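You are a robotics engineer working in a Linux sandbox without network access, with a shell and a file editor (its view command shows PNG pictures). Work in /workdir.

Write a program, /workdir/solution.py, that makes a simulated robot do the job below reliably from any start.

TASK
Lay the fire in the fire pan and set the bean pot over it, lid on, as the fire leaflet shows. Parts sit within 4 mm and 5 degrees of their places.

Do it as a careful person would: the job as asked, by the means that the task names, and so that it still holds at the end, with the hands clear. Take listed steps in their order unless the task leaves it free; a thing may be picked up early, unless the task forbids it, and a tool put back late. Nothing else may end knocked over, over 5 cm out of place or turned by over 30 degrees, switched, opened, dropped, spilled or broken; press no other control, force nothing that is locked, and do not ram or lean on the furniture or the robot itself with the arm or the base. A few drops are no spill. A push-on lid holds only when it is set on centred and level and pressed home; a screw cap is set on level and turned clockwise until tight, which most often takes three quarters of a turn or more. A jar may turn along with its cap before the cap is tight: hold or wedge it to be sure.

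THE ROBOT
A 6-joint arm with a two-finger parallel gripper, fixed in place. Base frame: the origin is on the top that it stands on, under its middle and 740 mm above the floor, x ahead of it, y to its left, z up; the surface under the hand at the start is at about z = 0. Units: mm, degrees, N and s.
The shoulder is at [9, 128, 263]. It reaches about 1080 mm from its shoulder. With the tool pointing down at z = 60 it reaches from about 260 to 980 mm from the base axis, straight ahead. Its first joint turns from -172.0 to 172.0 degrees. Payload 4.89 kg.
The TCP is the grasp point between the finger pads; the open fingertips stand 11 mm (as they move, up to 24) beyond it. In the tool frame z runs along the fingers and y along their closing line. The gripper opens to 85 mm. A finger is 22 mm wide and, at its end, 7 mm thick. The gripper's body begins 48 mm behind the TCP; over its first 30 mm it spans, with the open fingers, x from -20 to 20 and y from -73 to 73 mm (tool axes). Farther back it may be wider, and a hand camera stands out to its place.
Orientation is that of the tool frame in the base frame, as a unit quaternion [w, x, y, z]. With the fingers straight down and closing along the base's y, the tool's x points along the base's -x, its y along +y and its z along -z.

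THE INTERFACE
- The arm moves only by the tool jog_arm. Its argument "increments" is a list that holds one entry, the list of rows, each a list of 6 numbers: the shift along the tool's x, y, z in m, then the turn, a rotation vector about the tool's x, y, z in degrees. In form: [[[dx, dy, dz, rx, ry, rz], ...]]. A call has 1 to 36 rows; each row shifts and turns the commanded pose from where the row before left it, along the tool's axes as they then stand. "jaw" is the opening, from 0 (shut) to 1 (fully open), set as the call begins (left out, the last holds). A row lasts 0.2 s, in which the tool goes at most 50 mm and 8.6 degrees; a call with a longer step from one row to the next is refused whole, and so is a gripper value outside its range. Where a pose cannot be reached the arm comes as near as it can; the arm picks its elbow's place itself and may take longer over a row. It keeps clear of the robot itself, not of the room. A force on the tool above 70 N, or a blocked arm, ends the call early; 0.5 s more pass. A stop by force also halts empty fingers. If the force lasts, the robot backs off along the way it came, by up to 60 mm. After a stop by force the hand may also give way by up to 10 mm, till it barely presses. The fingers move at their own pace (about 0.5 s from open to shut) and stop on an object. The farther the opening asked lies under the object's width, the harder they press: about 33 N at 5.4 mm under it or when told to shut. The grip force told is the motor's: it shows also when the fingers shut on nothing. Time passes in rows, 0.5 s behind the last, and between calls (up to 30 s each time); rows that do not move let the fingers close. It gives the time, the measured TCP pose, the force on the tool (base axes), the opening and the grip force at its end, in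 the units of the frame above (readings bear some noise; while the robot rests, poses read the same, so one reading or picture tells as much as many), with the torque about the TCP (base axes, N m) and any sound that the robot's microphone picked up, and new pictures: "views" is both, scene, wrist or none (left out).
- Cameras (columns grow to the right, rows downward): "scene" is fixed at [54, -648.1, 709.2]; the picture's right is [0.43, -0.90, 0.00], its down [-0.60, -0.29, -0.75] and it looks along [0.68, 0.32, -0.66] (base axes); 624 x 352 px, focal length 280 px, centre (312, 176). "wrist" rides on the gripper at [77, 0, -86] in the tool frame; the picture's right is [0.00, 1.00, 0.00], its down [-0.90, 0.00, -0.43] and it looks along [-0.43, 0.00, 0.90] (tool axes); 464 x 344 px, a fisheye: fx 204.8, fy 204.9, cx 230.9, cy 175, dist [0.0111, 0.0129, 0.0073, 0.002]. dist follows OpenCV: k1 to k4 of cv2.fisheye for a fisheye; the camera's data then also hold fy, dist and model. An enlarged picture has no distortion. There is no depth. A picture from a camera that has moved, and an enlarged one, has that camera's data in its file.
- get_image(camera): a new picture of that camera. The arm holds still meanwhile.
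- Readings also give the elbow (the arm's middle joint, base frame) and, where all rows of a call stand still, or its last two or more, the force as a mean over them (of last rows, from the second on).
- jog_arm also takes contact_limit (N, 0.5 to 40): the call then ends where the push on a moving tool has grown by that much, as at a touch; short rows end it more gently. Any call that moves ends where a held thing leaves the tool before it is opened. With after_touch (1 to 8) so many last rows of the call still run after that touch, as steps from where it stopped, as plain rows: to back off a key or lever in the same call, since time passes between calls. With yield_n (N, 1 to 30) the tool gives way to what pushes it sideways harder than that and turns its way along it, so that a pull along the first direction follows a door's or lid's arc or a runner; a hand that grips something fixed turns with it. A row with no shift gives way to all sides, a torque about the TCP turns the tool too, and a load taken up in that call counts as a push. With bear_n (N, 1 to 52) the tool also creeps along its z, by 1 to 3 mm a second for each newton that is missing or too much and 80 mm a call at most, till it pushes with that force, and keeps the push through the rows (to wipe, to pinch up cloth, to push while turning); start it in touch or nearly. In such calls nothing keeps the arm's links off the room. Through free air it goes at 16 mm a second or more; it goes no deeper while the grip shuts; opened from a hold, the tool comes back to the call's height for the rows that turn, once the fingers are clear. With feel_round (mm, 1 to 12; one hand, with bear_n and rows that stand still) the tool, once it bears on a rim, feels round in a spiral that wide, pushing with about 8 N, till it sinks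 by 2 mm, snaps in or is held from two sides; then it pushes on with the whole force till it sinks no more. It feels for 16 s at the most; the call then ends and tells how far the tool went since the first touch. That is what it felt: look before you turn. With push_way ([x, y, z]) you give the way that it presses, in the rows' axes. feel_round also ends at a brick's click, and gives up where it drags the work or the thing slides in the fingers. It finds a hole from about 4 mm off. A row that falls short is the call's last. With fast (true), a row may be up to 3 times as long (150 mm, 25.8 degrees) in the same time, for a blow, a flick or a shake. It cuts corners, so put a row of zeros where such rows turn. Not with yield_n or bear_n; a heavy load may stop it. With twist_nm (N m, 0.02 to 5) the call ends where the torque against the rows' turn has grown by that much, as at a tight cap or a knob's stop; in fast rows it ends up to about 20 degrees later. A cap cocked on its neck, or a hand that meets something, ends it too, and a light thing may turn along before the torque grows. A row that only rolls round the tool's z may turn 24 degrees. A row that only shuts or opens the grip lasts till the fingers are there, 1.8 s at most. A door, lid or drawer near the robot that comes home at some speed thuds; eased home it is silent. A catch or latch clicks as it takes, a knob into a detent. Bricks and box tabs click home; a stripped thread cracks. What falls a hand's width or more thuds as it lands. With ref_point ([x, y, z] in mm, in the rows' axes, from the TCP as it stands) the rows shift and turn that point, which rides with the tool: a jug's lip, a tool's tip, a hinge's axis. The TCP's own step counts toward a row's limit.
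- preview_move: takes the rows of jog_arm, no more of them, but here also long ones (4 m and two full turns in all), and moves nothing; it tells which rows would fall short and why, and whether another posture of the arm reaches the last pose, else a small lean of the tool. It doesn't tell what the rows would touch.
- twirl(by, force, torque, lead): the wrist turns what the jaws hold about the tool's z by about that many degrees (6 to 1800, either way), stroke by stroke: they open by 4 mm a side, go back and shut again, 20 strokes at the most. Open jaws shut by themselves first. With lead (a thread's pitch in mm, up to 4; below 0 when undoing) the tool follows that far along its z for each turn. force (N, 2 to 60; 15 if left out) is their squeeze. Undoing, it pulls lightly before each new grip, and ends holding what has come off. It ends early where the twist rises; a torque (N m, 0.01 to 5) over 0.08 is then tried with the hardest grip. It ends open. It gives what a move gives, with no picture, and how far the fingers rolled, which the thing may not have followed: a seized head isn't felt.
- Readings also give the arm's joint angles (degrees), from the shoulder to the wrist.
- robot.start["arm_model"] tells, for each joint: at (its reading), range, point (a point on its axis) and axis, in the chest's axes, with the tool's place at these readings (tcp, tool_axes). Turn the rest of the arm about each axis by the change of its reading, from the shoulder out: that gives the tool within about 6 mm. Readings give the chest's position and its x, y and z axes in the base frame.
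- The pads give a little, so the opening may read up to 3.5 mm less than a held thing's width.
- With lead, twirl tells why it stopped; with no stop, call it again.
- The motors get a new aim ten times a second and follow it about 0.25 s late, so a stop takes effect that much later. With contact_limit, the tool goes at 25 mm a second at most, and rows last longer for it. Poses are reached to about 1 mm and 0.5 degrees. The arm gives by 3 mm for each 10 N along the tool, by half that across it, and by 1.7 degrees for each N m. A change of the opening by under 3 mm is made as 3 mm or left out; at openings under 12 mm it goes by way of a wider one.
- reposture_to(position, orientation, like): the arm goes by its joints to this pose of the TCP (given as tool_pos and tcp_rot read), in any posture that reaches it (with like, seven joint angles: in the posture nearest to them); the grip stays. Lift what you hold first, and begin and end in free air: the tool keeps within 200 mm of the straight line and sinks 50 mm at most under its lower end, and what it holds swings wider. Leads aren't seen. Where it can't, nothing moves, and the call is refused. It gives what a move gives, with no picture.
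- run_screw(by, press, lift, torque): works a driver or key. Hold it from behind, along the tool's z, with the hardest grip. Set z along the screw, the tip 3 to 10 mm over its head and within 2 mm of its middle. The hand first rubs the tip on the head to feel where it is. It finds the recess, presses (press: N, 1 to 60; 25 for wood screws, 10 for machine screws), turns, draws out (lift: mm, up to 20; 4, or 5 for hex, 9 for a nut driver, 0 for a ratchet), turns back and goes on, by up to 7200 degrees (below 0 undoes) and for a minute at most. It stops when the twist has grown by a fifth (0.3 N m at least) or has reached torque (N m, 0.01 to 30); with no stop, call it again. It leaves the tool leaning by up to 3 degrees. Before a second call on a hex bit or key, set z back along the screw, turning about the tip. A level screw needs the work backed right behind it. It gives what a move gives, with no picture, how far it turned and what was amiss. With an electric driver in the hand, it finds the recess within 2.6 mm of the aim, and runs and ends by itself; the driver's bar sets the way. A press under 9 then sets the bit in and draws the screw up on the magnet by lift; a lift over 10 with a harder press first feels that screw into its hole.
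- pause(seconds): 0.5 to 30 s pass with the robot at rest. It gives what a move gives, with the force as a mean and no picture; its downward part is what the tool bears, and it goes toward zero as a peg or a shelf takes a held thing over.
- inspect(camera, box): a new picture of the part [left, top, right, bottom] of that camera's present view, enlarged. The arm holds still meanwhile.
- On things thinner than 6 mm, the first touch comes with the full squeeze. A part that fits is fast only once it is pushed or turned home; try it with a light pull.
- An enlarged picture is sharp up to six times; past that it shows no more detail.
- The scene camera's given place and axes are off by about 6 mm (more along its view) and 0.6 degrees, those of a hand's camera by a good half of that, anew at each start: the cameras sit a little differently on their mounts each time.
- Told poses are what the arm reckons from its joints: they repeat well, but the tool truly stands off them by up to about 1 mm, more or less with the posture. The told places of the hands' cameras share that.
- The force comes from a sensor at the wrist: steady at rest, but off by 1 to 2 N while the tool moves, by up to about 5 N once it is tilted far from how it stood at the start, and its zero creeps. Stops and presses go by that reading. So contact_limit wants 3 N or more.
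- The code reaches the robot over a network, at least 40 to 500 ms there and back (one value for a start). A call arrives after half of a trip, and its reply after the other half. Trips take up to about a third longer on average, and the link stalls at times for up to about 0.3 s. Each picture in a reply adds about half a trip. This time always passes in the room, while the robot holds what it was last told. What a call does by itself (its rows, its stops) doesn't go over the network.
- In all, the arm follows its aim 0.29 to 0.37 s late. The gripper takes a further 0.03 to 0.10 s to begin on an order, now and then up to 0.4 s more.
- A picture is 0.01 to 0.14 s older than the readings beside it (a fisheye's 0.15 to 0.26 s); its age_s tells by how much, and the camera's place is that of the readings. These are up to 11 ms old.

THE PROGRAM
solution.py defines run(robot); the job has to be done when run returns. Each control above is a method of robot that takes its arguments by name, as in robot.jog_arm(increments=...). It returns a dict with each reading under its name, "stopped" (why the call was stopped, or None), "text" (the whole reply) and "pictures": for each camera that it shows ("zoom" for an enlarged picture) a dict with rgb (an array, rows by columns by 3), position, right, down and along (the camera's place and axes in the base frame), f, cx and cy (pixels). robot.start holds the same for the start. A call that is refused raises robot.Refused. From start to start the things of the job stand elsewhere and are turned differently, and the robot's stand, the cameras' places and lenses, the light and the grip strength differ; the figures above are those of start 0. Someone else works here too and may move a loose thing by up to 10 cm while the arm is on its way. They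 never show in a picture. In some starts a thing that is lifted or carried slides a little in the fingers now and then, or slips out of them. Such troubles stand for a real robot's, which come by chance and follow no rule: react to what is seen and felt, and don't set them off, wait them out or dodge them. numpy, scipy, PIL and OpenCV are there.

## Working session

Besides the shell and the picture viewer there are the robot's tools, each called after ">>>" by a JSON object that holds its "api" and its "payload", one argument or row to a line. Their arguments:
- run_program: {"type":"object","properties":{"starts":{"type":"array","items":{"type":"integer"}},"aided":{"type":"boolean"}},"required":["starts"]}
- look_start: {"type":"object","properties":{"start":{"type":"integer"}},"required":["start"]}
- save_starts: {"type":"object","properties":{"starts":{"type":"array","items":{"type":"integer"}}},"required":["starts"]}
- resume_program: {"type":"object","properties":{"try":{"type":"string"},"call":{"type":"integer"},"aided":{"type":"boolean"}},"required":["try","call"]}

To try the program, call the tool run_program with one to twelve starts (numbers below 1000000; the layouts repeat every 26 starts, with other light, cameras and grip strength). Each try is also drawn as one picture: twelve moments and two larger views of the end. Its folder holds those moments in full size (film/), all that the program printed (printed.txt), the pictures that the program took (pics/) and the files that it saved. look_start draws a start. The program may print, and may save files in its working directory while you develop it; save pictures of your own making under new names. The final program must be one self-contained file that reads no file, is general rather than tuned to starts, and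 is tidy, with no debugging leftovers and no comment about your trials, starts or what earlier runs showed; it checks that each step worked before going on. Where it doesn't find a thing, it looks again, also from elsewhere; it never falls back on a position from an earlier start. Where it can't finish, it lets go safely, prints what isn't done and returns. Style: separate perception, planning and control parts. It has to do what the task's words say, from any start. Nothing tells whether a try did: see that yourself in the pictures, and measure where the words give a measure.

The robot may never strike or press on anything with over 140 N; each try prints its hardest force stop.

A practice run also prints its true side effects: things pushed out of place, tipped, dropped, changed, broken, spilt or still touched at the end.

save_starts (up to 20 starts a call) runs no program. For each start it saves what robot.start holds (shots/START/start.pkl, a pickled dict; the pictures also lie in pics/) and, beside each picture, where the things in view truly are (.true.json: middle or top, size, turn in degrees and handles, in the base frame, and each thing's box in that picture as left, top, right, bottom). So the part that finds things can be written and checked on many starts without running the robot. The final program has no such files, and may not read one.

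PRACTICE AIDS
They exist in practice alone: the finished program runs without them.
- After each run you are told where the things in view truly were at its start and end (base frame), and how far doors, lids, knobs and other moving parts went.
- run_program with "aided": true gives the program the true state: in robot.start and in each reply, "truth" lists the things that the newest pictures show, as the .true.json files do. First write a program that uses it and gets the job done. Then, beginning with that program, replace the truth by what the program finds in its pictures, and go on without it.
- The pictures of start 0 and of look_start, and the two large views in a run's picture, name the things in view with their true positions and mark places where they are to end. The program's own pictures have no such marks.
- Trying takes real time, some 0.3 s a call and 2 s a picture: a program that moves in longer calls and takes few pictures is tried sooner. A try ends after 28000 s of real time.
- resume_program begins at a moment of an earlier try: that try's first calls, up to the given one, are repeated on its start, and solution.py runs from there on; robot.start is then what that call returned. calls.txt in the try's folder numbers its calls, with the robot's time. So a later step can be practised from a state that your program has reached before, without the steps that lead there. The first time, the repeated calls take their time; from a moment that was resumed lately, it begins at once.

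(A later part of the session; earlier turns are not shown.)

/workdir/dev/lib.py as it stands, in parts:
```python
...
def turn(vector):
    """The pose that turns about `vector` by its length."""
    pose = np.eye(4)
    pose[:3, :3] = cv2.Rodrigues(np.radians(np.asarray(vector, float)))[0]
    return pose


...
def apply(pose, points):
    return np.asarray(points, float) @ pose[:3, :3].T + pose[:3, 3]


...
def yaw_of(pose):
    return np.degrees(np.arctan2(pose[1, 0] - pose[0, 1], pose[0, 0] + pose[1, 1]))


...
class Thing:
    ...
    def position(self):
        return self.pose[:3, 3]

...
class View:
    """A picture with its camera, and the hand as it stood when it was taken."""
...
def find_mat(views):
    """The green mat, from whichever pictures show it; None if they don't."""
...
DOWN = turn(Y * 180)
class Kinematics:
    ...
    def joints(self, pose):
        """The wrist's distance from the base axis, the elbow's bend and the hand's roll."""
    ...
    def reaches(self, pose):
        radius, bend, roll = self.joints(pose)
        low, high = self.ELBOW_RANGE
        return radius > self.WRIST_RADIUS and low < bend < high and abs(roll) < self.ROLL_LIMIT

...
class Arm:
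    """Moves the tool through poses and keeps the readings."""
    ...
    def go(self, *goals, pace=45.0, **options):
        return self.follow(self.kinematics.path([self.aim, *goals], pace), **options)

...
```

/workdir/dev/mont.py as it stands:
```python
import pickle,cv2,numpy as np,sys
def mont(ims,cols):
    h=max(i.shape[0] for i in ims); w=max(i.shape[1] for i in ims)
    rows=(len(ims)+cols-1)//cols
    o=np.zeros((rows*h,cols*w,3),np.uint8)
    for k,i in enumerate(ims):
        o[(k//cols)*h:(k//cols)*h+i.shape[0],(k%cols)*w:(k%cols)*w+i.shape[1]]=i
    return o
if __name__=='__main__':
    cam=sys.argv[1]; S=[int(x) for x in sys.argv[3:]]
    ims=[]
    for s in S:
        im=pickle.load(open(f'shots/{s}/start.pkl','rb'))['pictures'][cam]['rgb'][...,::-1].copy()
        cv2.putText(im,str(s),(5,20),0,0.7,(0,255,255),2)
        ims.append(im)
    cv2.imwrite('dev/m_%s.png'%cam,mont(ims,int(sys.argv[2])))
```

```bash
cd /workdir; cat src/30_view.py
```

```text
# ======================================================================================
# Perception
# ======================================================================================

class View:
    """A picture with its camera, and the hand as it stood when it was taken."""

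    def __init__(self, picture, hand, mount=None):
        self.picture, self.hand = picture, hand
        self.mount = np.eye(4) if mount is None else mount
        self.told = np.eye(4)
        self.told[:3] = np.column_stack([picture[key] for key in ("right", "down", "along", "position")])
        self.colour = np.log(cv2.GaussianBlur(picture["rgb"].astype(np.float32), (0, 0), 0.7) + 25)
        red, green, blue = np.moveaxis(self.colour, 2, 0)
        self.tone = np.dstack([(red + green + blue) / 3, red - green, green - blue])

    @property
    def camera(self):
        return self.told @ self.mount

    @property
    def eye(self):
        return self.camera[:3, 3]

    def project(self, points):
        x, y, z = apply(inverse(self.camera), np.atleast_2d(points)).T
        if "dist" in self.picture:
            radius = np.maximum(np.hypot(x, y), 1e-9)
            angle = np.arctan2(radius, z)
            scale = angle * np.polyval([*self.picture["dist"][::-1], 1], angle ** 2) / radius
        else:
            scale = 1 / np.maximum(z, 1e-3)
        return np.c_[x * scale, y * scale] * self.picture["f"] + (self.picture["cx"], self.picture["cy"])

    def shows(self, points, others=(), border=3):
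        """Which points lie in the picture, not hidden by the hand or by `others`."""
        pixels = self.project(points)
        height, width = self.colour.shape[:2]
        shown = ((pixels > border) & (pixels < (width - 1 - border, height - 1 - border))).all(axis=1)
        shown[shown] = ~self.hand.hides(self.eye, points[shown], slack=-1.5)
        for other in others:
            if shown.any() and self._may_hide(other, points[shown]):
                shown[shown] = ~other.hides(self.eye, points[shown])
        return shown

    def _may_hide(self, other, points):
        rays = points - self.eye
        aside = np.cross(rays / np.linalg.norm(rays, axis=1, keepdims=True), other.position - self.eye)
        return np.linalg.norm(aside, axis=1).min() < other.shape.radius

    @staticmethod
    def sample(image, pixels):
        pixels = pixels.astype(np.float32)
        return cv2.remap(image, pixels[..., 0], pixels[..., 1], cv2.INTER_LINEAR, borderMode=cv2.BORDER_REPLICATE)


@dataclass
class Matches:
    """Points on a model's edges and the picture's edges next to them."""
    view: View
    points: np.ndarray
    normals: np.ndarray
    scale: np.ndarray
    found: np.ndarray
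    strength: np.ndarray

    def errors(self, pose):
        """The misfit across each edge in pixels, and its change with the point's place."""
        points = apply(pose, self.points)
        pixels = self.view.project(points)
        slope = np.column_stack([((self.view.project(points + axis * 0.1) - pixels) * self.normals).sum(axis=1) * 10
                                 for axis in (X, Y, Z)])
        return points, ((pixels - self.found) * self.normals).sum(axis=1), slope


EDGE_CONTRAST = 0.035


def match_edges(thing, view, others, reach):
    """Search across each visible edge of the thing, up to `reach` mm to either side."""
    lines = thing.shape.outline(apply(inverse(thing.pose), view.eye))
    points = apply(thing.pose, lines[:, :3])
    pixels = view.project(points)
    along = view.project(apply(thing.pose, lines[:, :3] + lines[:, 3:])) - pixels
    scale = view.picture["f"] / np.linalg.norm(points - view.eye, axis=1)
    keep = view.shows(points, others) & (np.linalg.norm(along, axis=1) > 0.25 * scale)
    if keep.sum() < 4:
        return None
    lines, pixels, along, scale = lines[keep], pixels[keep], along[keep], scale[keep]
    normals = along[:, ::-1] * (1, -1) / np.linalg.norm(along, axis=1, keepdims=True)
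    spread = np.maximum(reach * scale, 1.5)
    steps = np.arange(-int(spread.max()) - 3, int(spread.max()) + 4)
    across = pixels[:, None] + steps[:, None] * normals[:, None]
    profile = np.mean([view.sample(view.tone, across + k * along[:, None]) for k in (-1, -0.5, 0, 0.5, 1)], axis=0)
    slope = np.linalg.norm(np.gradient(profile, axis=1), axis=2)
    left, middle, right = slope[:, :-2], slope[:, 1:-1], slope[:, 2:]
    merit = (middle >= left) * (middle > right) * np.tanh(middle / (2 * EDGE_CONTRAST))
    merit = merit * np.exp(-(steps[1:-1] / spread[:, None]) ** 2)
    best = np.arange(len(lines)), merit.argmax(axis=1)
    bend = np.minimum(left[best] - 2 * middle[best] + right[best], -1e-9)
    offset = steps[1:-1][best[1]] + np.clip((left[best] - right[best]) / (2 * bend), -0.5, 0.5)
    strength = np.clip(middle[best] / EDGE_CONTRAST - 0.25, 0, 1) * (merit[best] > 0)
    return Matches(view, lines[:, :3], normals, scale, pixels + offset[:, None] * normals, strength)


def _step_slopes(frame, points, slope):
    """The change of the misfits with a small step (shift and turn) of the points about `frame`."""
    local = slope @ frame[:3, :3]
    return np.hstack([local, np.radians(np.cross(apply(inverse(frame), points), local))])


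def _weights(matches, errors, reach):
    tolerance = np.maximum(0.4 * reach * matches.scale, 0.6)
    return matches.strength / (1 + (errors / tolerance) ** 2) ** 2


def support(thing, views, others):
    """The share of the thing's visible edges that the pictures bear out, and their number."""
    votes = [np.zeros(0)]
    for matches in filter(None, (match_edges(thing, view, others, 1.0) for view in views)):
        errors = matches.errors(thing.pose)[1]
        votes.append(matches.strength * np.exp(-(errors / np.maximum(0.9 * matches.scale, 1.2)) ** 2))
    votes = np.concatenate(votes)
    return votes.sum() / (len(votes) + 5), len(votes)


def fit(thing, views, others, spread, reaches=(4.0, 2.5, 1.5, 1.0), frame=None):
    """Move the thing until its edges lie on those in the pictures.

    `spread` tells how far it may shift along and turn about each axis of `frame`.
    """
    frame = shift(*thing.position) if frame is None else frame
    held, prior, total = inverse(frame) @ thing.pose, 1 / np.square(spread), np.zeros(6)
    thing = Thing(thing.shape, thing.pose)
    for reach in reaches:
        found = list(filter(None, (match_edges(thing, view, others, reach) for view in views)))
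        for _ in range(3 if found else 0):
            normal, pull = np.diag(prior), -prior * total
            for matches in found:
                points, errors, slope = matches.errors(thing.pose)
                slopes, weights = _step_slopes(frame, points, slope), _weights(matches, errors, reach) / 4
                normal, pull = normal + slopes.T @ (slopes * weights[:, None]), pull - slopes.T @ (errors * weights)
            step = np.linalg.solve(normal, pull)
            total, frame = total + step, frame @ nudge(step)
            thing.pose = frame @ held
    return thing


def calibrate(things, views, reaches=(5.0, 3.0, 2.0, 1.5, 1.0, 1.0)):
    """Find how the hand's camera truly sits on its mount from level things seen from several sides."""
    mount, count = views[0].mount, len(things)
    prior = 1 / np.square([20, 20, 1, 0.05, 0.05, 10] * count + [4, 4, 4, 0.5, 0.5, 0.5])
    total = np.zeros(len(prior))
    for reach in reaches:
        found = [(index, match_edges(thing, view, [other for other in things if other is not thing], reach))
                 for index, thing in enumerate(things) for view in views]
        for _ in range(3):
            normal, pull = np.diag(prior), -prior * total
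            for index, matches in (pair for pair in found if pair[1]):
                points, errors, slope = matches.errors(things[index].pose)
                slopes, weights = np.zeros((len(points), len(prior))), _weights(matches, errors, reach) / 4
                slopes[:, 6 * index:6 * index + 6] = _step_slopes(things[index].pose, points, slope)
                slopes[:, -6:] = -_step_slopes(matches.view.camera, points, slope)
                normal, pull = normal + slopes.T @ (slopes * weights[:, None]), pull - slopes.T @ (errors * weights)
            steps = np.linalg.solve(normal, pull)
            total += steps
            for thing, step in zip(things, steps.reshape(-1, 6)):
                thing.pose = thing.pose @ nudge(step)
            mount[:] = mount @ nudge(steps[-6:])


class Chart:
    """A level grid of places about a frame, on which pictures are laid to be searched."""

    def __init__(self, frame, half_size, pitch):
        self.frame, self.pitch = frame, pitch
        self.xs, self.ys = (np.arange(-half, half + pitch / 2, pitch) for half in half_size)

    def points(self, height):
        x, y = np.meshgrid(self.xs, self.ys)
        return apply(self.frame, np.c_[x.ravel(), y.ravel(), 0 * x.ravel()]) * (1, 1, 0) + Z * height

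    def lay(self, view, image, height):
        """The picture as it falls on the plane at `height`, and where it covers that plane."""
        points, size = self.points(height), (len(self.ys), len(self.xs))
        pixels = view.project(points).reshape(*size, 2)
        blur = 0.4 * np.median(np.linalg.norm(np.diff(pixels, axis=1), axis=2))
        if blur > 0.6:
            image = cv2.GaussianBlur(image, (0, 0), min(blur, 4))
        coarse = view.shows(points.reshape(*size, 3)[::4, ::4].reshape(-1, 3)).reshape(pixels[::4, ::4].shape[:2])
        covered = ndimage.binary_erosion(coarse, border_value=1).repeat(4, axis=0).repeat(4, axis=1)
        return view.sample(image, pixels), covered[:size[0], :size[1]]

    def pose(self, row, column, yaw, height):
        x, y, _ = apply(self.frame, (self.xs[column], self.ys[row], 0))
        return level(x, y, height, yaw_of(self.frame) + yaw)


def find_mat(views):
    """The green mat, from whichever pictures show it; None if they don't."""
    chart = Chart(shift(500), (800, 1100), 8.0)
    votes, looks = 0.0, 0.1
    for view in views:
        red, green, blue = np.moveaxis(view.colour, 2, 0)
        laid, covered = chart.lay(view, np.minimum(green - 0.6 * red - 0.4 * blue, green - blue + 0.08), MAT_TOP)
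        votes, looks = votes + covered * np.clip((laid - 0.02) / 0.05, -0.3, 1), looks + covered
    votes = (votes / looks).astype(np.float32)
    x, y = np.meshgrid(*[np.arange(-60, 61) * chart.pitch] * 2)
    best = (0.25, None)
    for yaw in range(-90, 90, 2):
        inside = MAT.distance(apply(turn(Z * -yaw), np.c_[x.ravel(), y.ravel(), 0 * x.ravel()] + Z * 6)).reshape(x.shape)
        kernel = ((inside < 0) - 1.0 * ((inside >= 0) & (inside < 40))) / (inside < 0).sum()
        score = cv2.filter2D(votes, -1, kernel.astype(np.float32), borderType=cv2.BORDER_CONSTANT)
        if score.max() > best[0]:
            best = score.max(), Thing(MAT, chart.pose(*np.unravel_index(score.argmax(), score.shape), yaw, 0))
    return best[1]
```

```bash
cd /workdir; cat src/40_kin.py src/50_arm.py; cat dev/m.py dev/rect.py dev/tab.py; cat solution.py
```

```text
# ======================================================================================
# Planning
# ======================================================================================

DOWN = turn(Y * 180)


class Kinematics:
    """Which poses the arm reaches in the posture that it starts in, and the ways between them."""

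    ELBOW_RANGE, WRIST_RADIUS, ROLL_LIMIT = (14.0, 154.0), 200.0, 170.0

    def __init__(self, start):
        model = start["arm_model"]
        points, axes = np.array(model["point"]), np.array(model["axis"])
        wrist = points[6] + axes[6] * ((points[5] - points[6]) @ axes[6])
        self.shoulder = points[0] + start["chest position"]
        self.upper, self.fore, self.link = (np.linalg.norm(np.cross(b - a, axes[1])) for a, b in
                                            ((points[1], points[3]), (points[3], points[4]), (points[4], wrist)))
        self.offset = (wrist - points[0]) @ axes[1]
        self.length = np.linalg.norm(model["tcp"] - wrist)

    def joints(self, pose):
        """The wrist's distance from the base axis, the elbow's bend and the hand's roll."""
        wrist = pose[:3, 3] - self.length * pose[:3, 2] - self.shoulder
        radius = np.hypot(*wrist[:2])
        swing = np.arctan2(wrist[1], wrist[0]) - np.arcsin(min(1, self.offset / max(radius, 1e-6)))
        side = np.array([-np.sin(swing), np.cos(swing), 0])
        link = unit(np.cross(pose[:3, 2], side))
        span = np.linalg.norm(wrist - self.offset * side - self.link * link)
        bend = (span ** 2 - self.upper ** 2 - self.fore ** 2) / (2 * self.upper * self.fore)
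        roll = np.arctan2(link @ pose[:3, 1], -link @ pose[:3, 0])
        return radius, np.degrees(np.arccos(np.clip(bend, -1, 1))), np.degrees(roll)

    def reaches(self, pose):
        radius, bend, roll = self.joints(pose)
        low, high = self.ELBOW_RANGE
        return radius > self.WRIST_RADIUS and low < bend < high and abs(roll) < self.ROLL_LIMIT

    def path(self, poses, pace=45.0):
        """Straight ways from pose to pose in steps of one row, turning the way that the wrist allows."""
        steps = []
        for a, b in zip(poses, poses[1:]):
            change = b @ inverse(a)
            yaw = yaw_of(change)
            lean = rotation_vector(change @ turn(Z * -yaw))
            yaw += 360 * round((self.joints(a)[2] - self.joints(b)[2] - yaw) / 360)
            offset = b[:3, 3] - a[:3, 3]
            swing = np.hypot(yaw, np.linalg.norm(lean))
            count = int(np.ceil(max(np.linalg.norm(offset) / pace, swing / min(8.0, pace / 4), 1e-3)))
            for share in np.arange(1, count + 1) / count:
                pose = turn(lean * share) @ turn(Z * yaw * share) @ a
                pose[:3, 3] = a[:3, 3] + offset * share
                steps.append(pose)
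        return steps


# ======================================================================================
# Control
# ======================================================================================

class Trouble(Exception):
    """A step went otherwise than planned."""


class Arm:
    """Moves the tool through poses and keeps the readings."""

    FULL_OPENING, MOST_ROWS = 85.0, 36

    def __init__(self, robot):
        self.robot, self.mount = robot, np.eye(4)
        self.kinematics = Kinematics(robot.start)
        self._read(robot.start)
        self.aim = self.pose
        self.wide_view = View(robot.start["pictures"]["wrist"], self.hand, self.mount)

    def _read(self, reply):
        w, x, y, z = reply["tcp_rot"]
        self.pose = shift(*reply["tool_pos"])
        self.pose[:3, :3] = Rotation.from_quat([x, y, z, w]).as_matrix()
        self.opening = reply["grip_width"]
        self.force = np.array(reply.get("mean force", reply["contact_force"]), float)
        self.reply = reply

    @property
    def hand(self):
        return Thing(hand_shape(max(0, round(self.opening))), self.pose)

    def rows(self, poses):
        steps = [inverse(a) @ b for a, b in zip([self.aim, *poses], poses)]
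        return [[*map(float, step[:3, 3] / 1000), *map(float, rotation_vector(step))] for step in steps]

    def follow(self, poses, **options):
        """Go through the poses, one row each. Tells whether the arm got to the last of them."""
        for first in range(0, len(poses), self.MOST_ROWS):
            part = poses[first:first + self.MOST_ROWS]
            self._read(self.robot.jog_arm(increments=[self.rows(part)], **options))
            if self.reply["stopped"] or "out of reach" in self.reply["text"]:
                self.aim = self.pose
                return False
            self.aim = part[-1]
        return True

    def go(self, *goals, pace=45.0, **options):
        return self.follow(self.kinematics.path([self.aim, *goals], pace), **options)

    def view(self, points, margin=8.0):
        """An enlarged picture from the hand's camera that takes in the points."""
        wide = self.wide_view
        height, width = wide.colour.shape[:2]
        pixels = wide.project(apply(wide.hand.pose @ inverse(self.pose), points))
        low, high = pixels.min(axis=0) - margin, pixels.max(axis=0) + margin
        half = np.clip((high - low).max() / 2, 38, 125)
        middle = np.clip((low + high) / 2, half, (width - half, height - half))
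        box = [int(value) for value in (*(middle - half), *(middle + half))]
        return View(self.robot.inspect(camera="wrist", box=box)["pictures"]["zoom"], self.hand, self.mount)
import sys,cv2
sys.path.insert(0,'/workdir/dev')
from mont import mont
out=sys.argv[1]; cols=int(sys.argv[2]); sc=float(sys.argv[3])
ims=[]
for f in sys.argv[4:]:
    im=cv2.imread(f); im=cv2.resize(im,None,fx=sc,fy=sc,interpolation=cv2.INTER_CUBIC if sc>=1 else cv2.INTER_AREA)
    cv2.putText(im,f.split('/')[-1][:-4],(5,14),0,0.45,(0,255,255),1); ims.append(im)
cv2.imwrite(out,mont(ims,cols))
import cv2,json,numpy as np,sys
sys.path.insert(0,'/workdir/dev')
from base import *
def load(f):
    c=json.load(open(f[:-3]+'json'));c['rgb']=cv2.imread(f)[...,::-1].copy()
    for k in('position','right','down','along'): c[k]=np.array(c[k])
    return c
def rect(c,o,ex,ey,xr,yr,S,grid=10,gamma=0.6):
    X,Y=np.meshgrid(np.arange(xr[0],xr[1],1/S),np.arange(yr[0],yr[1],1/S))
    P=np.array(o)+X.reshape(-1,1)*np.array(ex)+Y.reshape(-1,1)*np.array(ey)
    uv=proj(c,P).astype(np.float32).reshape(*X.shape,2)
    im=cv2.remap(c['rgb'][...,::-1].copy(),uv[...,0],uv[...,1],cv2.INTER_CUBIC)
    im=(255*(im/255.)**gamma).astype(np.uint8)
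    if grid:
        ov=im.copy()
        for x in range(int(np.ceil(xr[0]/grid))*grid,xr[1],grid):
            u=int(round((x-xr[0])*S));cv2.line(ov,(u,0),(u,im.shape[0]),(0,0,255) if x==0 else (0,255,255),1);cv2.putText(im,str(x),(u+1,12),0,.35,(0,0,255),1)
        for y in range(int(np.ceil(yr[0]/grid))*grid,yr[1],grid):
            v=int(round((y-yr[0])*S));cv2.line(ov,(0,v),(im.shape[1],v),(0,0,255) if y==0 else (0,255,255),1);cv2.putText(im,str(y),(1,v-1),0,.35,(0,0,255),1)
        im=cv2.addWeighted(im,.7,ov,.3,0)
    return im
import json,pickle,sys
for s in range(26):
    try: d=pickle.load(open(f'shots/{s}/start.pkl','rb'))
    except: continue
    T={}
    for c in('scene','wrist'):
        for t in json.load(open(f'shots/{s}/pics/000_{c}.true.json'))['things']:
            T[(t['name'],tuple(t['centre']))]=t
    print('==',s,d['tool_pos'],d['chest position'],'scene',d['pictures']['scene']['position'],d['pictures']['scene']['f'],d['pictures']['scene']['rgb'].shape, d['pictures']['wrist']['f'])
    names=sorted(set(k[0] for k in T))
    for n in names:
        print('  ',n,[ (*[int(x) for x in t['centre']],int(t['yaw']))+((('T',t['tilt']),) if t['tilt'] else ()) for k,t in T.items() if k[0]==n], set(tuple(t['size']) for k,t in T.items() if k[0]==n))
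import numpy as np, cv2, pickle
from scipy.spatial.transform import Rotation as Rot
def quat2R(q): return Rot.from_quat([q[1],q[2],q[3],q[0]]).as_matrix()
def down(yaw=0.0,pitch=0.0,roll=0.0):
    R0=np.diag([-1.,1,-1])
    return Rot.from_euler('z',yaw,degrees=True).as_matrix()@R0@Rot.from_euler('yx',[pitch,roll],degrees=True).as_matrix()
class Arm:
    def __init__(s,robot):
        s.r=robot; s.last=robot.start
        s.p=np.array(robot.start['tool_pos'],float); s.R=quat2R(robot.start['tcp_rot'])
    def rows(s,wps,step=45,rs=8):
        rows=[];p,R=s.p,s.R
        for (p1,R1) in wps:
            p1=np.array(p1,float)
            if R1 is None: R1=R
            rv=Rot.from_matrix(R.T@R1).as_rotvec(degrees=True)
            n=int(max(1,np.ceil(np.linalg.norm(p1-p)/step),np.ceil(np.linalg.norm(rv)/rs)))
            d=(p1-p)/n
            for i in range(n):
                rows.append(list(R.T@d/1000)+list(rv/n))
                R=R@Rot.from_rotvec(rv/n,degrees=True).as_matrix()
            p=p1
        return rows,p,R
    def go(s,p,R=None,step=45,**kw):
        rows,p,R=s.rows([(p,R)],step)
        while rows:
            c,rows=rows[:36],rows[36:]
            k=dict(kw)
            if rows: k.pop('views',None)
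            s.last=s.r.jog_arm(increments=[[[float(x) for x in r] for r in c]],**k)
        s.p,s.R=p,R
        if s.last['stopped']:
            s.p=np.array(s.last['tool_pos'],float); s.R=quat2R(s.last['tcp_rot'])
        return s.last
CAMP=np.array([77.,0,-86]); CAMA=np.array([-0.4287,0,0.9035])
def proj(pic,P):
    d=np.atleast_2d(np.array(P,float))-pic['position']; x,y,z=d@pic['right'],d@pic['down'],d@pic['along']
    if 'dist' not in pic: return np.c_[pic['cx']+pic['f']*x/z,pic['cy']+pic['f']*y/z]
    r=np.maximum(np.hypot(x,y),1e-9); th=np.arctan2(r,z); k=pic['dist']
    td=th*(1+k[0]*th**2+k[1]*th**4+k[2]*th**6+k[3]*th**8)
    return np.c_[pic['cx']+pic['f']*td*x/r,pic['cy']+pic['fy']*td*y/r]
def look(a,P,dist,R,half,off=15):
    # target appears 'off' degrees above the picture centre
    ang=np.radians(25.4-off); d=R@np.array([-np.sin(ang),0,np.cos(ang)])
    tcp=np.array(P)-d*dist-R@CAMP
    print('tcp',tcp.round())
    r=a.go(tcp,R)
    v=175-204.8*np.radians(off)
    z=a.r.inspect(camera='wrist',box=[int(231-half),int(v-half),int(231+half),int(v+half)])
    return z
import re
def run(robot):
    a=Arm(robot)
    a.go([560,0,300],down(0))
    out=[]
    for az in (-75,-45,-15,15,45):
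      e=np.array([np.cos(np.radians(az)),np.sin(np.radians(az)),0])
      for z in (40,130,250,400):
        for tilt,yaw in ((0,0),(0,90),(0,-90),(0,-170),(15,0),(25,0),(35,0),(45,0),(25,90),(25,-90)):
            T=Rot.from_rotvec(np.cross([0,0,1],e)*tilt,degrees=True).as_matrix()
            R=T@down(az+yaw)
            b=np.array([60,0,z])
            pre,_,_=a.rows([(b+e*480,T@down(az+yaw/2))],step=400,rs=60)
            s=Arm(robot); s.p,s.R=b+e*480,T@down(az+yaw/2)
            p2,_,_=s.rows([(b+e*350,R)],step=400,rs=60)
            rs=np.arange(341,90,-9)[:36-len(pre)-len(p2)]
            rows=pre+p2+[list(R.T@(-e*9)/1000)+[0,0,0] for _ in rs]
            t=robot.preview_move(increments=[[[float(x) for x in r] for r in rows]])['text']
            m=re.search(r'\(row (\d+): ([^;]*);',t)
            if m:
                k=int(m.group(1))-1-len(pre)-len(p2)
                out.append((az,z,tilt,yaw,int(rs[k]) if k>=0 else -1,m.group(2),b+e*(rs[max(k,0)]),R))
            else: out.append((az,z,tilt,yaw,0,'',b+e*rs[-1],R))
    pickle.dump(out,open('reach.pkl','wb'))
```

```bash
cd /workdir; python dev/m.py dev/a.png 4 0.8 runs/007_start3/pics/{002,005,007,010,015,017,021,024,027,030,032,037}_zoom.png; ls runs; cat shots/3/pics/000_scene.true.json | head -c 1500
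```

```text
002_start1
004_start3
005_start3
006_start3
007_start3
008_start4
009_start4
010_start4
{"time_s": 0.0, "things": [{"name": "fire grate", "centre": [800.0, 143.0, 18.0], "size": [130.0, 130.0, 11.0], "yaw": 0.0, "tilt": 0, "foot_top_z": [12.0, 23.0], "box": [268, 104, 320, 144]}, {"name": "fire starter", "centre": [367.0, -79.0, 27.0], "size": [30.0, 30.0, 30.0], "yaw": 130.0, "tilt": 0, "foot_top_z": [12.0, 42.0], "box": [430, 165, 444, 180]}, {"name": "kindling stick", "centre": [476.0, -37.0, 21.0], "size": [125.0, 18.0, 18.0], "yaw": -180.0, "tilt": 0, "foot_top_z": [12.0, 30.0], "box": [383, 142, 418, 173]}, {"name": "kindling stick", "centre": [513.0, -103.0, 21.0], "size": [125.0, 18.0, 18.0], "yaw": -22.0, "tilt": 0, "foot_top_z": [12.0, 30.0], "box": [394, 125, 417, 157]}, {"name": "kindling stick", "centre": [790.0, 10.0, 21.0], "size": [125.0, 18.0, 18.0], "yaw": 0.0, "tilt": 0, "foot_top_z": [12.0, 30.0], "box": [313, 96, 339, 120]}, {"name": "kindling stick", "centre": [790.0, -39.0, 21.0], "size": [125.0, 18.0, 18.0], "yaw": 0.0, "tilt": 0, "foot_top_z": [12.0, 30.0], "box": [324, 91, 349, 114]}, {"name": "kindling stick", "centre": [790.0, -88.0, 21.0], "size": [125.0, 18.0, 18.0], "yaw": 0.0, "tilt": 0, "foot_top_z": [12.0, 30.0], "box": [334, 85, 360, 109]}, {"name": "kindling stick", "centre": [947.0, 10.0, 21.0], "size": [125.0, 18.0, 18.0], "yaw": 0.0, "tilt": 0, "foot_top_z": [12.0, 30.0], "box": [289, 74, 312, 96]}, {"name": "kindling stick", "centre": [947.0, -39.0, 21.0], "size": [125.0, 18.0, 18.0], "yaw": 0.0, "tilt": 0, "foot_top_z": [
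```

View /workdir/dev/a.png

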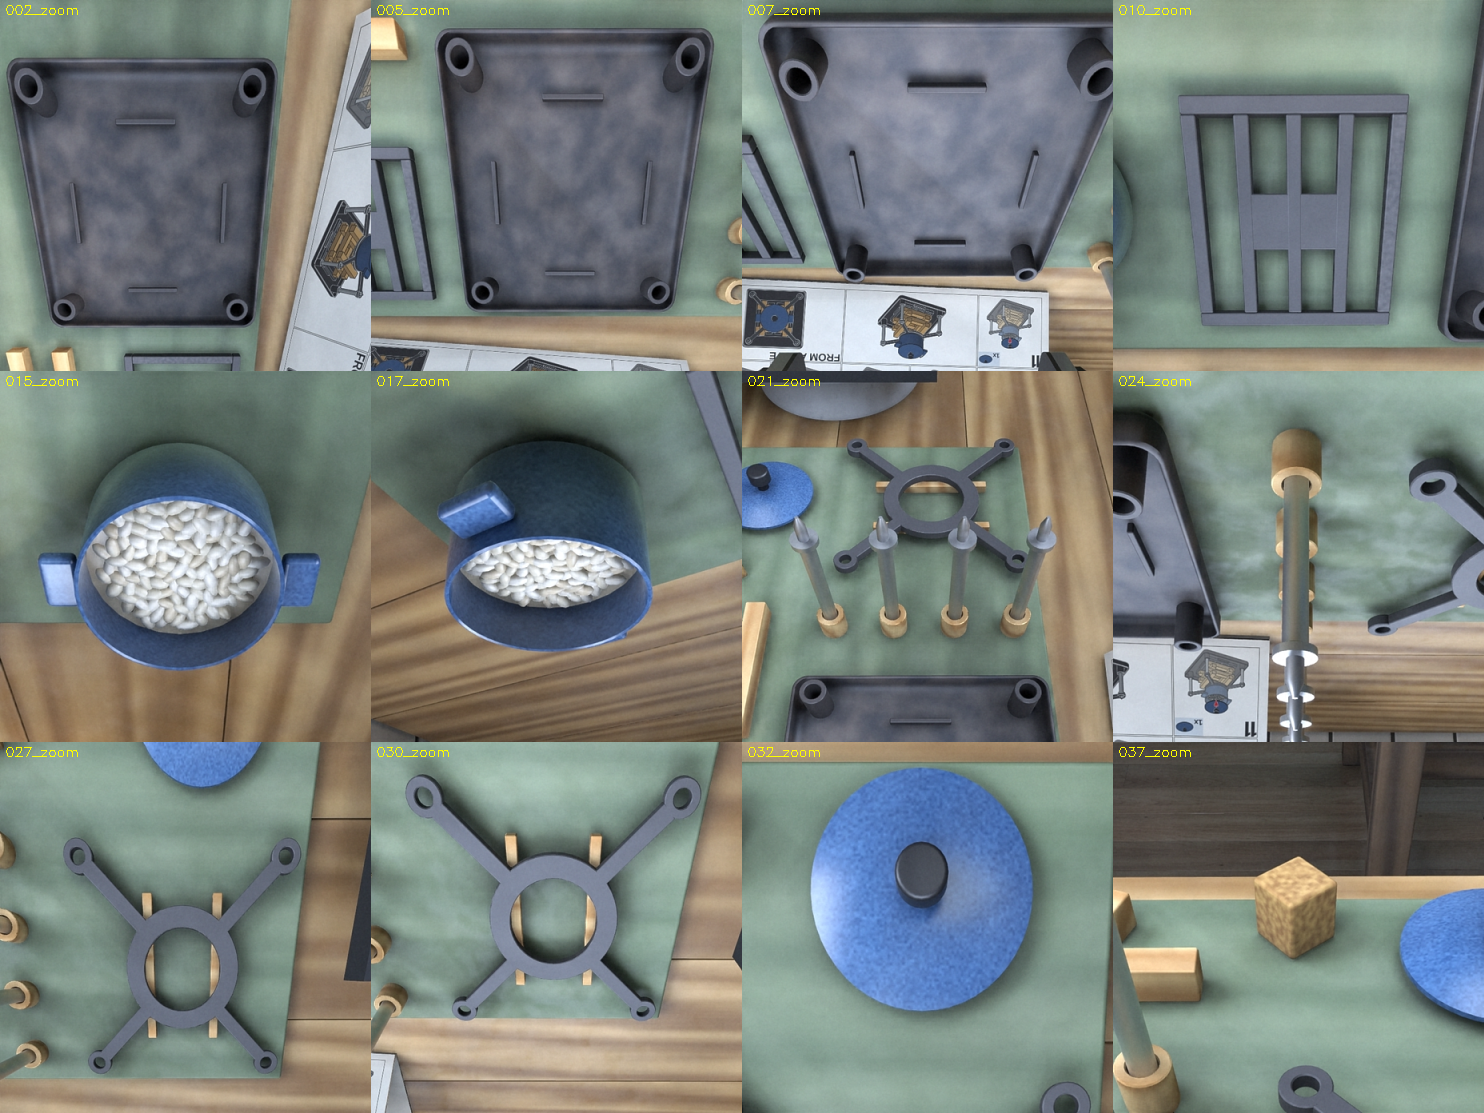

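```bash
cd /workdir; cat > dev/collect.py <<'EOF'

import pickle
CAMERA_AT = np.array([77.0, 0.0, -86.0])
def viewpoint(target, distance, yaw, lean=(0, 0, 0), inward=5.0):
    pose = turn(lean) @ turn(Z * yaw) @ DOWN
    ray = np.array([-np.sin(np.radians(inward)), 0, np.cos(np.radians(inward))])
    pose[:3, 3] = target - pose[:3, :3] @ (CAMERA_AT + ray * distance)
    return pose
def run(robot):
    arm = Arm(robot)
    out = []
    truth = {}
    def note(r):
        for t in r.get('truth', []): truth[(t['name'], tuple(t['centre']))] = t
    note(robot.start)
    def snap(tag, box):
        r = robot.inspect(camera='wrist', box=box); note(r)
        out.append((tag, r['pictures']['zoom'], arm.pose, arm.opening))
    views = [View(p, arm.hand) for p in robot.start['pictures'].values()]
    mat = find_mat(views)
    yaw = yaw_of(mat.pose)
    print('mat', mat.position.round(), yaw)
    for x in (-270, 0, 270):
        p = viewpoint(apply(mat.pose, (x, -20, 12)), 480, yaw)
        if not arm.kinematics.reaches(p): print('unreachable', x, arm.kinematics.joints(p))
        print(x, arm.go(p))
        snap('survey', [106, 0, 356, 250])
    pan = apply(mat.pose, (3, 57, 20))
    for dy, dist in ((-80, 330), (0, 290), (80, 330)):
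        p = viewpoint(pan, dist, yaw + dy)
        print(dy, arm.go(p))
        snap('pan', [126, 0, 336, 210])
    pickle.dump((out, list(truth.values()), mat.pose, robot.start['arm_model']), open('views.pkl', 'wb'))
EOF
cat src/[1-5]*.py > dev/lib.py; cat dev/lib.py dev/collect.py > solution.py
```

```text
(no output)
```

>>> {"api": "run_program", "payload": {
  "starts": [3,5],
  "aided": true
}}

```text
start 3: the program ran to its end; ended at 16 s after 12 calls; force stops 0; side effects: none; picture: runs/011_start3/film.png
truly, at the start (base frame, mm): fire grate middle [800.0, 143.0, 18.0], turned 0.0 degrees; fire starter middle [367.0, -79.0, 27.0], turned 130.0 degrees; kindling stick middle [476.0, -37.0, 21.0], turned -180.0 degrees; kindling stick middle [513.0, -103.0, 21.0], turned -22.0 degrees; kindling stick middle [790.0, 10.0, 21.0], turned 0.0 degrees; kindling stick middle [790.0, -39.0, 21.0], turned 0.0 degrees; kindling stick middle [790.0, -88.0, 21.0], turned 0.0 degrees; kindling stick middle [947.0, 10.0, 21.0], turned 0.0 degrees; kindling stick middle [947.0, -39.0, 21.0], turned 0.0 degrees; kindling stick middle [947.0, -88.0, 21.0], turned 0.0 degrees; steel leg middle [430.0, 33.0, 76.0], turned 0.0 degrees; steel leg middle [430.0, 88.0, 76.0], turned 0.0 degrees; steel leg middle [430.0, 143.0, 76.0], turned 0.0 degrees; steel leg middle [430.0, 198.0, 76.0], turned 0.0 degrees; pot ring middle [280.0, 123.0, 25.0], turned 0.0 degrees; blue bean pot middle [950.0, 133.0, 40.0], turned 0.0 degrees
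truly, at the end (base frame, mm): fire grate middle [800.0, 143.0, 18.0], turned 0.0 degrees; fire starter middle [367.0, -79.0, 27.0], turned 130.0 degrees; kindling stick middle [476.0, -37.0, 21.0], turned -180.0 degrees; kindling stick middle [513.0, -103.0, 21.0], turned -22.0 degrees; kindling stick middle [790.0, 10.0, 21.0], turned 0.0 degrees; kindling stick middle [790.0, -39.0, 21.0], turned 0.0 degrees; kindling stick middle [790.0, -88.0, 21.0], turned 0.0 degrees; kindling stick middle [947.0, 10.0, 21.0], turned 0.0 degrees; kindling stick middle [947.0, -39.0, 21.0], turned 0.0 degrees; kindling stick middle [947.0, -88.0, 21.0], turned 0.0 degrees; steel leg middle [430.0, 33.0, 76.0], turned 0.0 degrees; steel leg middle [430.0, 88.0, 76.0], turned 0.0 degrees; steel leg middle [430.0, 143.0, 76.0], turned 0.0 degrees; steel leg middle [430.0, 198.0, 76.0], turned 0.0 degrees; pot ring middle [280.0, 123.0, 25.0], turned 0.0 degrees; blue bean pot middle [950.0, 133.0, 40.0], turned 0.0 degrees
mat [588.  60.   0.] 0.0
-270 True
0 True
unreachable 270 (np.float64(834.1296859271708), np.float64(0.0), np.float64(-6.491435891578832))
270 True
-80 True
0 True
80 True

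start 5: the program ran to its end; ended at 17 s after 12 calls; force stops 0; side effects: none; picture: runs/011_start5/film.png
truly, at the start (base frame, mm): fire grate middle [667.0, -465.0, 18.0], turned -45.0 degrees; fire starter middle [318.0, -498.0, 22.0], turned -74.0 degrees; kindling stick middle [197.0, -382.0, 9.0], turned 135.0 degrees; kindling stick middle [383.0, -455.0, 21.0], turned 118.0 degrees; kindling stick middle [566.0, -552.0, 21.0], turned -45.0 degrees; kindling stick middle [531.0, -586.0, 21.0], turned -45.0 degrees; kindling stick middle [474.0, -661.0, 9.0], turned 137.0 degrees; kindling stick middle [677.0, -663.0, 21.0], turned -45.0 degrees; kindling stick middle [642.0, -697.0, 21.0], turned -45.0 degrees; kindling stick middle [607.0, -732.0, 21.0], turned -45.0 degrees; steel leg middle [327.0, -281.0, 76.0], turned -45.0 degrees; steel leg middle [366.0, -242.0, 76.0], turned -45.0 degrees; steel leg middle [405.0, -203.0, 76.0], turned -45.0 degrees; steel leg middle [444.0, -164.0, 76.0], turned -45.0 degrees; pot ring middle [285.0, -111.0, 25.0], turned -45.0 degrees; blue bean pot middle [812.0, -561.0, 40.0], turned -171.0 degrees
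truly, at the end (base frame, mm): fire grate middle [667.0, -465.0, 18.0], turned -45.0 degrees; fire starter middle [318.0, -498.0, 22.0], turned -74.0 degrees; kindling stick middle [197.0, -382.0, 9.0], turned 135.0 degrees; kindling stick middle [383.0, -455.0, 21.0], turned 118.0 degrees; kindling stick middle [566.0, -552.0, 21.0], turned -45.0 degrees; kindling stick middle [531.0, -586.0, 21.0], turned -45.0 degrees; kindling stick middle [474.0, -661.0, 9.0], turned 137.0 degrees; kindling stick middle [677.0, -663.0, 21.0], turned -45.0 degrees; kindling stick middle [642.0, -697.0, 21.0], turned -45.0 degrees; kindling stick middle [607.0, -732.0, 21.0], turned -45.0 degrees; steel leg middle [327.0, -281.0, 76.0], turned -45.0 degrees; steel leg middle [366.0, -242.0, 76.0], turned -45.0 degrees; steel leg middle [405.0, -203.0, 76.0], turned -45.0 degrees; steel leg middle [444.0, -164.0, 76.0], turned -45.0 degrees; pot ring middle [285.0, -111.0, 25.0], turned -45.0 degrees; blue bean pot middle [812.0, -561.0, 40.0], turned -171.0 degrees
mat [ 452. -372.    0.] -44.0
-270 True
0 True
unreachable 270 (np.float64(845.4854749123824), np.float64(0.0), np.float64(-10.161294056922333))
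270 False
-80 True
0 True
80 True
```

```bash
cd /workdir; python dev/m.py dev/a.png 3 1 runs/011_start3/pics/*_zoom.png runs/011_start5/pics/*_zoom.png; ls runs/011_start3/pics
```

```text
000_scene.json
000_scene.png
000_wrist.json
000_wrist.png
002_zoom.json
002_zoom.png
004_zoom.json
004_zoom.png
007_zoom.json
007_zoom.png
009_zoom.json
009_zoom.png
012_zoom.json
012_zoom.png
014_zoom.json
014_zoom.png
```

View /workdir/dev/a.png

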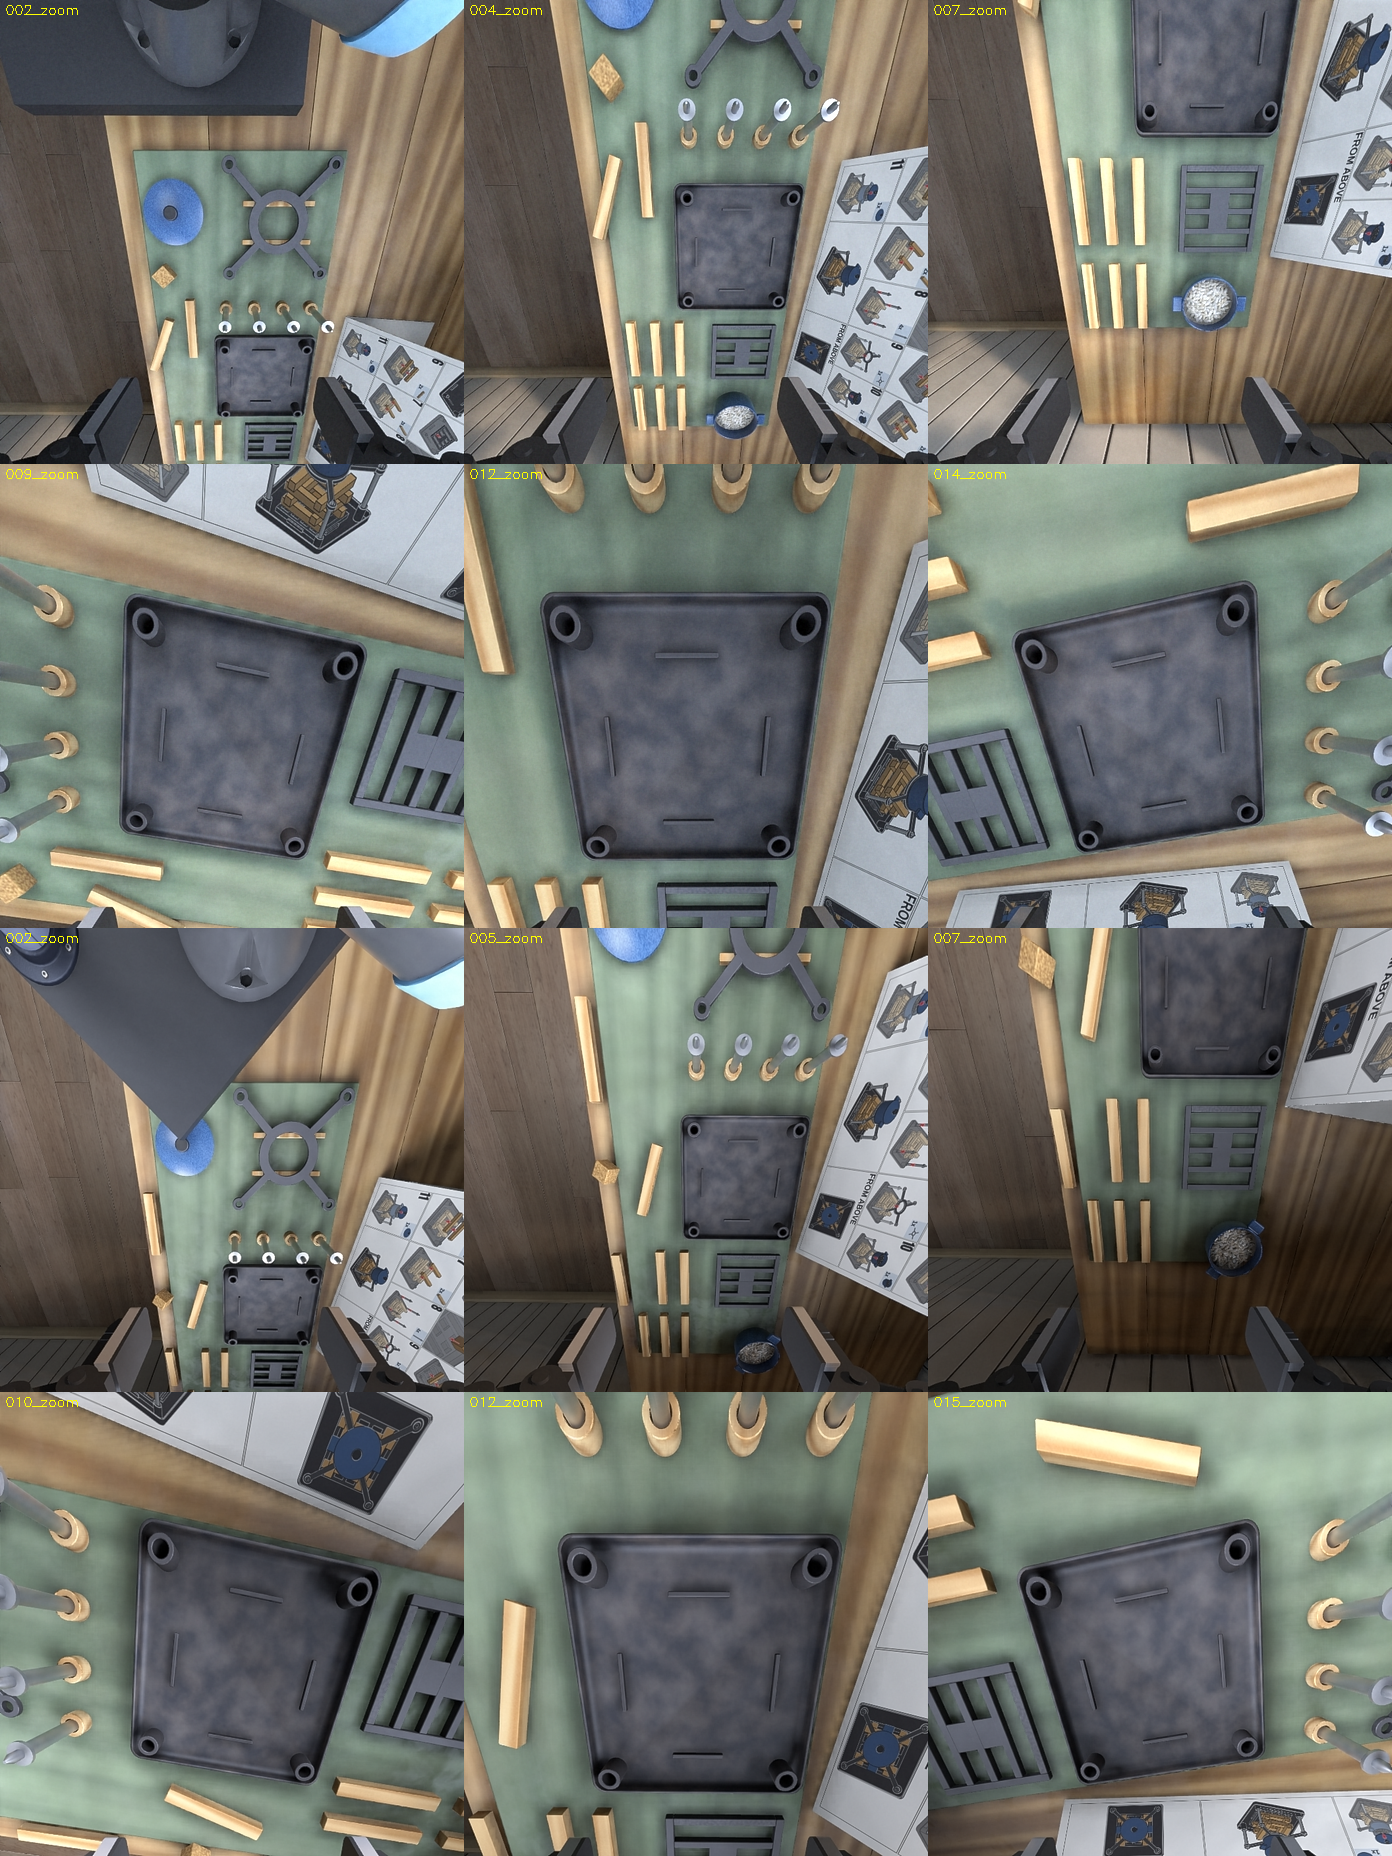

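```bash
cd /workdir; python dev/tab.py | awk '/^==/{s=$2} /T/{ if ($0 ~ /\x27T\x27/) print s, $0}' | cut -c1-330; sed -i 's/for x in (-270, 0, 270):/for x in (-280, -90, 100, 280):/; s/(x, -20, 12)), 480/(x, -20, 12)), 400/' dev/collect.py; cat dev/lib.py dev/collect.py > solution.py
```

```text
0    kindling stick [(594, -77, 21, -48), (483, -71, 21, 88), (790, 10, 21, 0), (733, -39, 21, 170), (790, -88, 21, 0), (1018, 49, 21, 12, ('T', 11)), (947, -39, 21, 0), (947, -88, 21, 0)] {(125.0, 18.0, 18.0)}
1    fire starter [(509, -89, 15, -6, ('T', 90))] {(30.0, 30.0, 30.0)}
5    fire starter [(318, -498, 22, -74, ('T', 23))] {(30.0, 30.0, 30.0)}
5    kindling stick [(197, -382, 9, 135, ('T', 90)), (383, -455, 21, 118), (566, -552, 21, -45), (531, -586, 21, -45), (474, -661, 9, 137, ('T', 90)), (677, -663, 21, -45), (642, -697, 21, -45), (607, -732, 21, -45)] {(125.0, 18.0, 18.0)}
6    kindling stick [(545, -89, 21, 0), (545, -138, 21, 0), (740, -40, 21, 0), (939, 26, 21, 14), (740, -138, 21, 0), (923, -36, 21, 172), (915, -99, 21, 180), (954, -185, 9, -9, ('T', 90))] {(125.0, 18.0, 18.0)}
7    fire starter [(370, -97, 15, 152, ('T', 90))] {(30.0, 30.0, 30.0)}
7    kindling stick [(561, -41, 21, -27), (419, -2, 21, 12), (957, 66, 21, 179), (790, 11, 21, 0), (777, -86, 9, 174, ('T', 90)), (687, -19, 21, 89), (947, 11, 21, 0), (942, -54, 21, -156)] {(125.0, 18.0, 18.0)}
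10    kindling stick [(595, 11, 21, 0), (487, -58, 21, 10), (790, 60, 21, 0), (797, -11, 21, -177), (787, -74, 17, 167, ('T', 21)), (947, 60, 21, 0), (947, 11, 21, 0), (947, -38, 21, 0)] {(125.0, 18.0, 18.0)}
11    fire starter [(385, -87, 15, -25, ('T', 90))] {(30.0, 30.0, 30.0)}
11    kindling stick [(595, 11, 21, 0), (645, -88, 9, -8, ('T', 90)), (775, 72, 21, 150), (790, 11, 21, 0), (790, -38, 21, 0), (947, 60, 21, 0), (947, 11, 21, 0), (947, -38, 21, 0)] {(125.0, 18.0, 18.0)}
12    fire starter [(412, -89, 15, -172, ('T', 90))] {(30.0, 30.0, 30.0)}
15    kindling stick [(545, 11, 21, 0), (545, -38, 21, 0), (740, 60, 21, 0), (740, 11, 21, 0), (712, -52, 21, 32), (897, 60, 21, 0), (897, 11, 21, 0), (894, -69, 19, -161, ('T', 21))] {(125.0, 18.0, 18.0)}
18    kindling stick [(432, -34, 21, -1), (583, -137, 9, -6, ('T', 90)), (740, 10, 21, 0), (740, -39, 21, 0), (740, -88, 21, 0), (897, 10, 21, 0), (928, -39, 21, 163), (897, -88, 21, 0)] {(125.0, 18.0, 18.0)}
19    kindling stick [(595, 11, 21, 0), (554, -74, 17, 166, ('T', 21)), (790, 60, 21, 0), (733, 6, 21, 0), (804, -52, 21, -13), (1008, 58, 21, -165), (947, 11, 21, 0), (947, -38, 21, 0)] {(125.0, 18.0, 18.0)}
21    kindling stick [(545, -89, 21, 0), (537, -167, 19, -14, ('T', 27)), (747, -6, 21, -6), (731, -82, 21, -15), (705, -168, 20, 22, ('T', 19)), (907, 54, 21, 157), (910, -67, 21, 160), (960, -157, 21, -3)] {(125.0, 18.0, 18.0)}
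23    kindling stick [(613, -84, 21, 179), (466, -70, 21, -105), (790, 10, 21, 0), (790, -39, 21, 0), (793, -106, 21, -151), (1019, 25, 20, -6, ('T', 11)), (947, -39, 21, 0), (947, -88, 21, 0)] {(125.0, 18.0, 18.0)}
24    kindling stick [(545, 11, 21, 0), (545, -38, 21, 0), (740, 60, 21, 0), (740, 11, 21, 0), (740, -38, 21, 0), (934, 96, 21, -7), (959, 21, 21, -179), (915, -83, 9, -11, ('T', 90))] {(125.0, 18.0, 18.0)}
```

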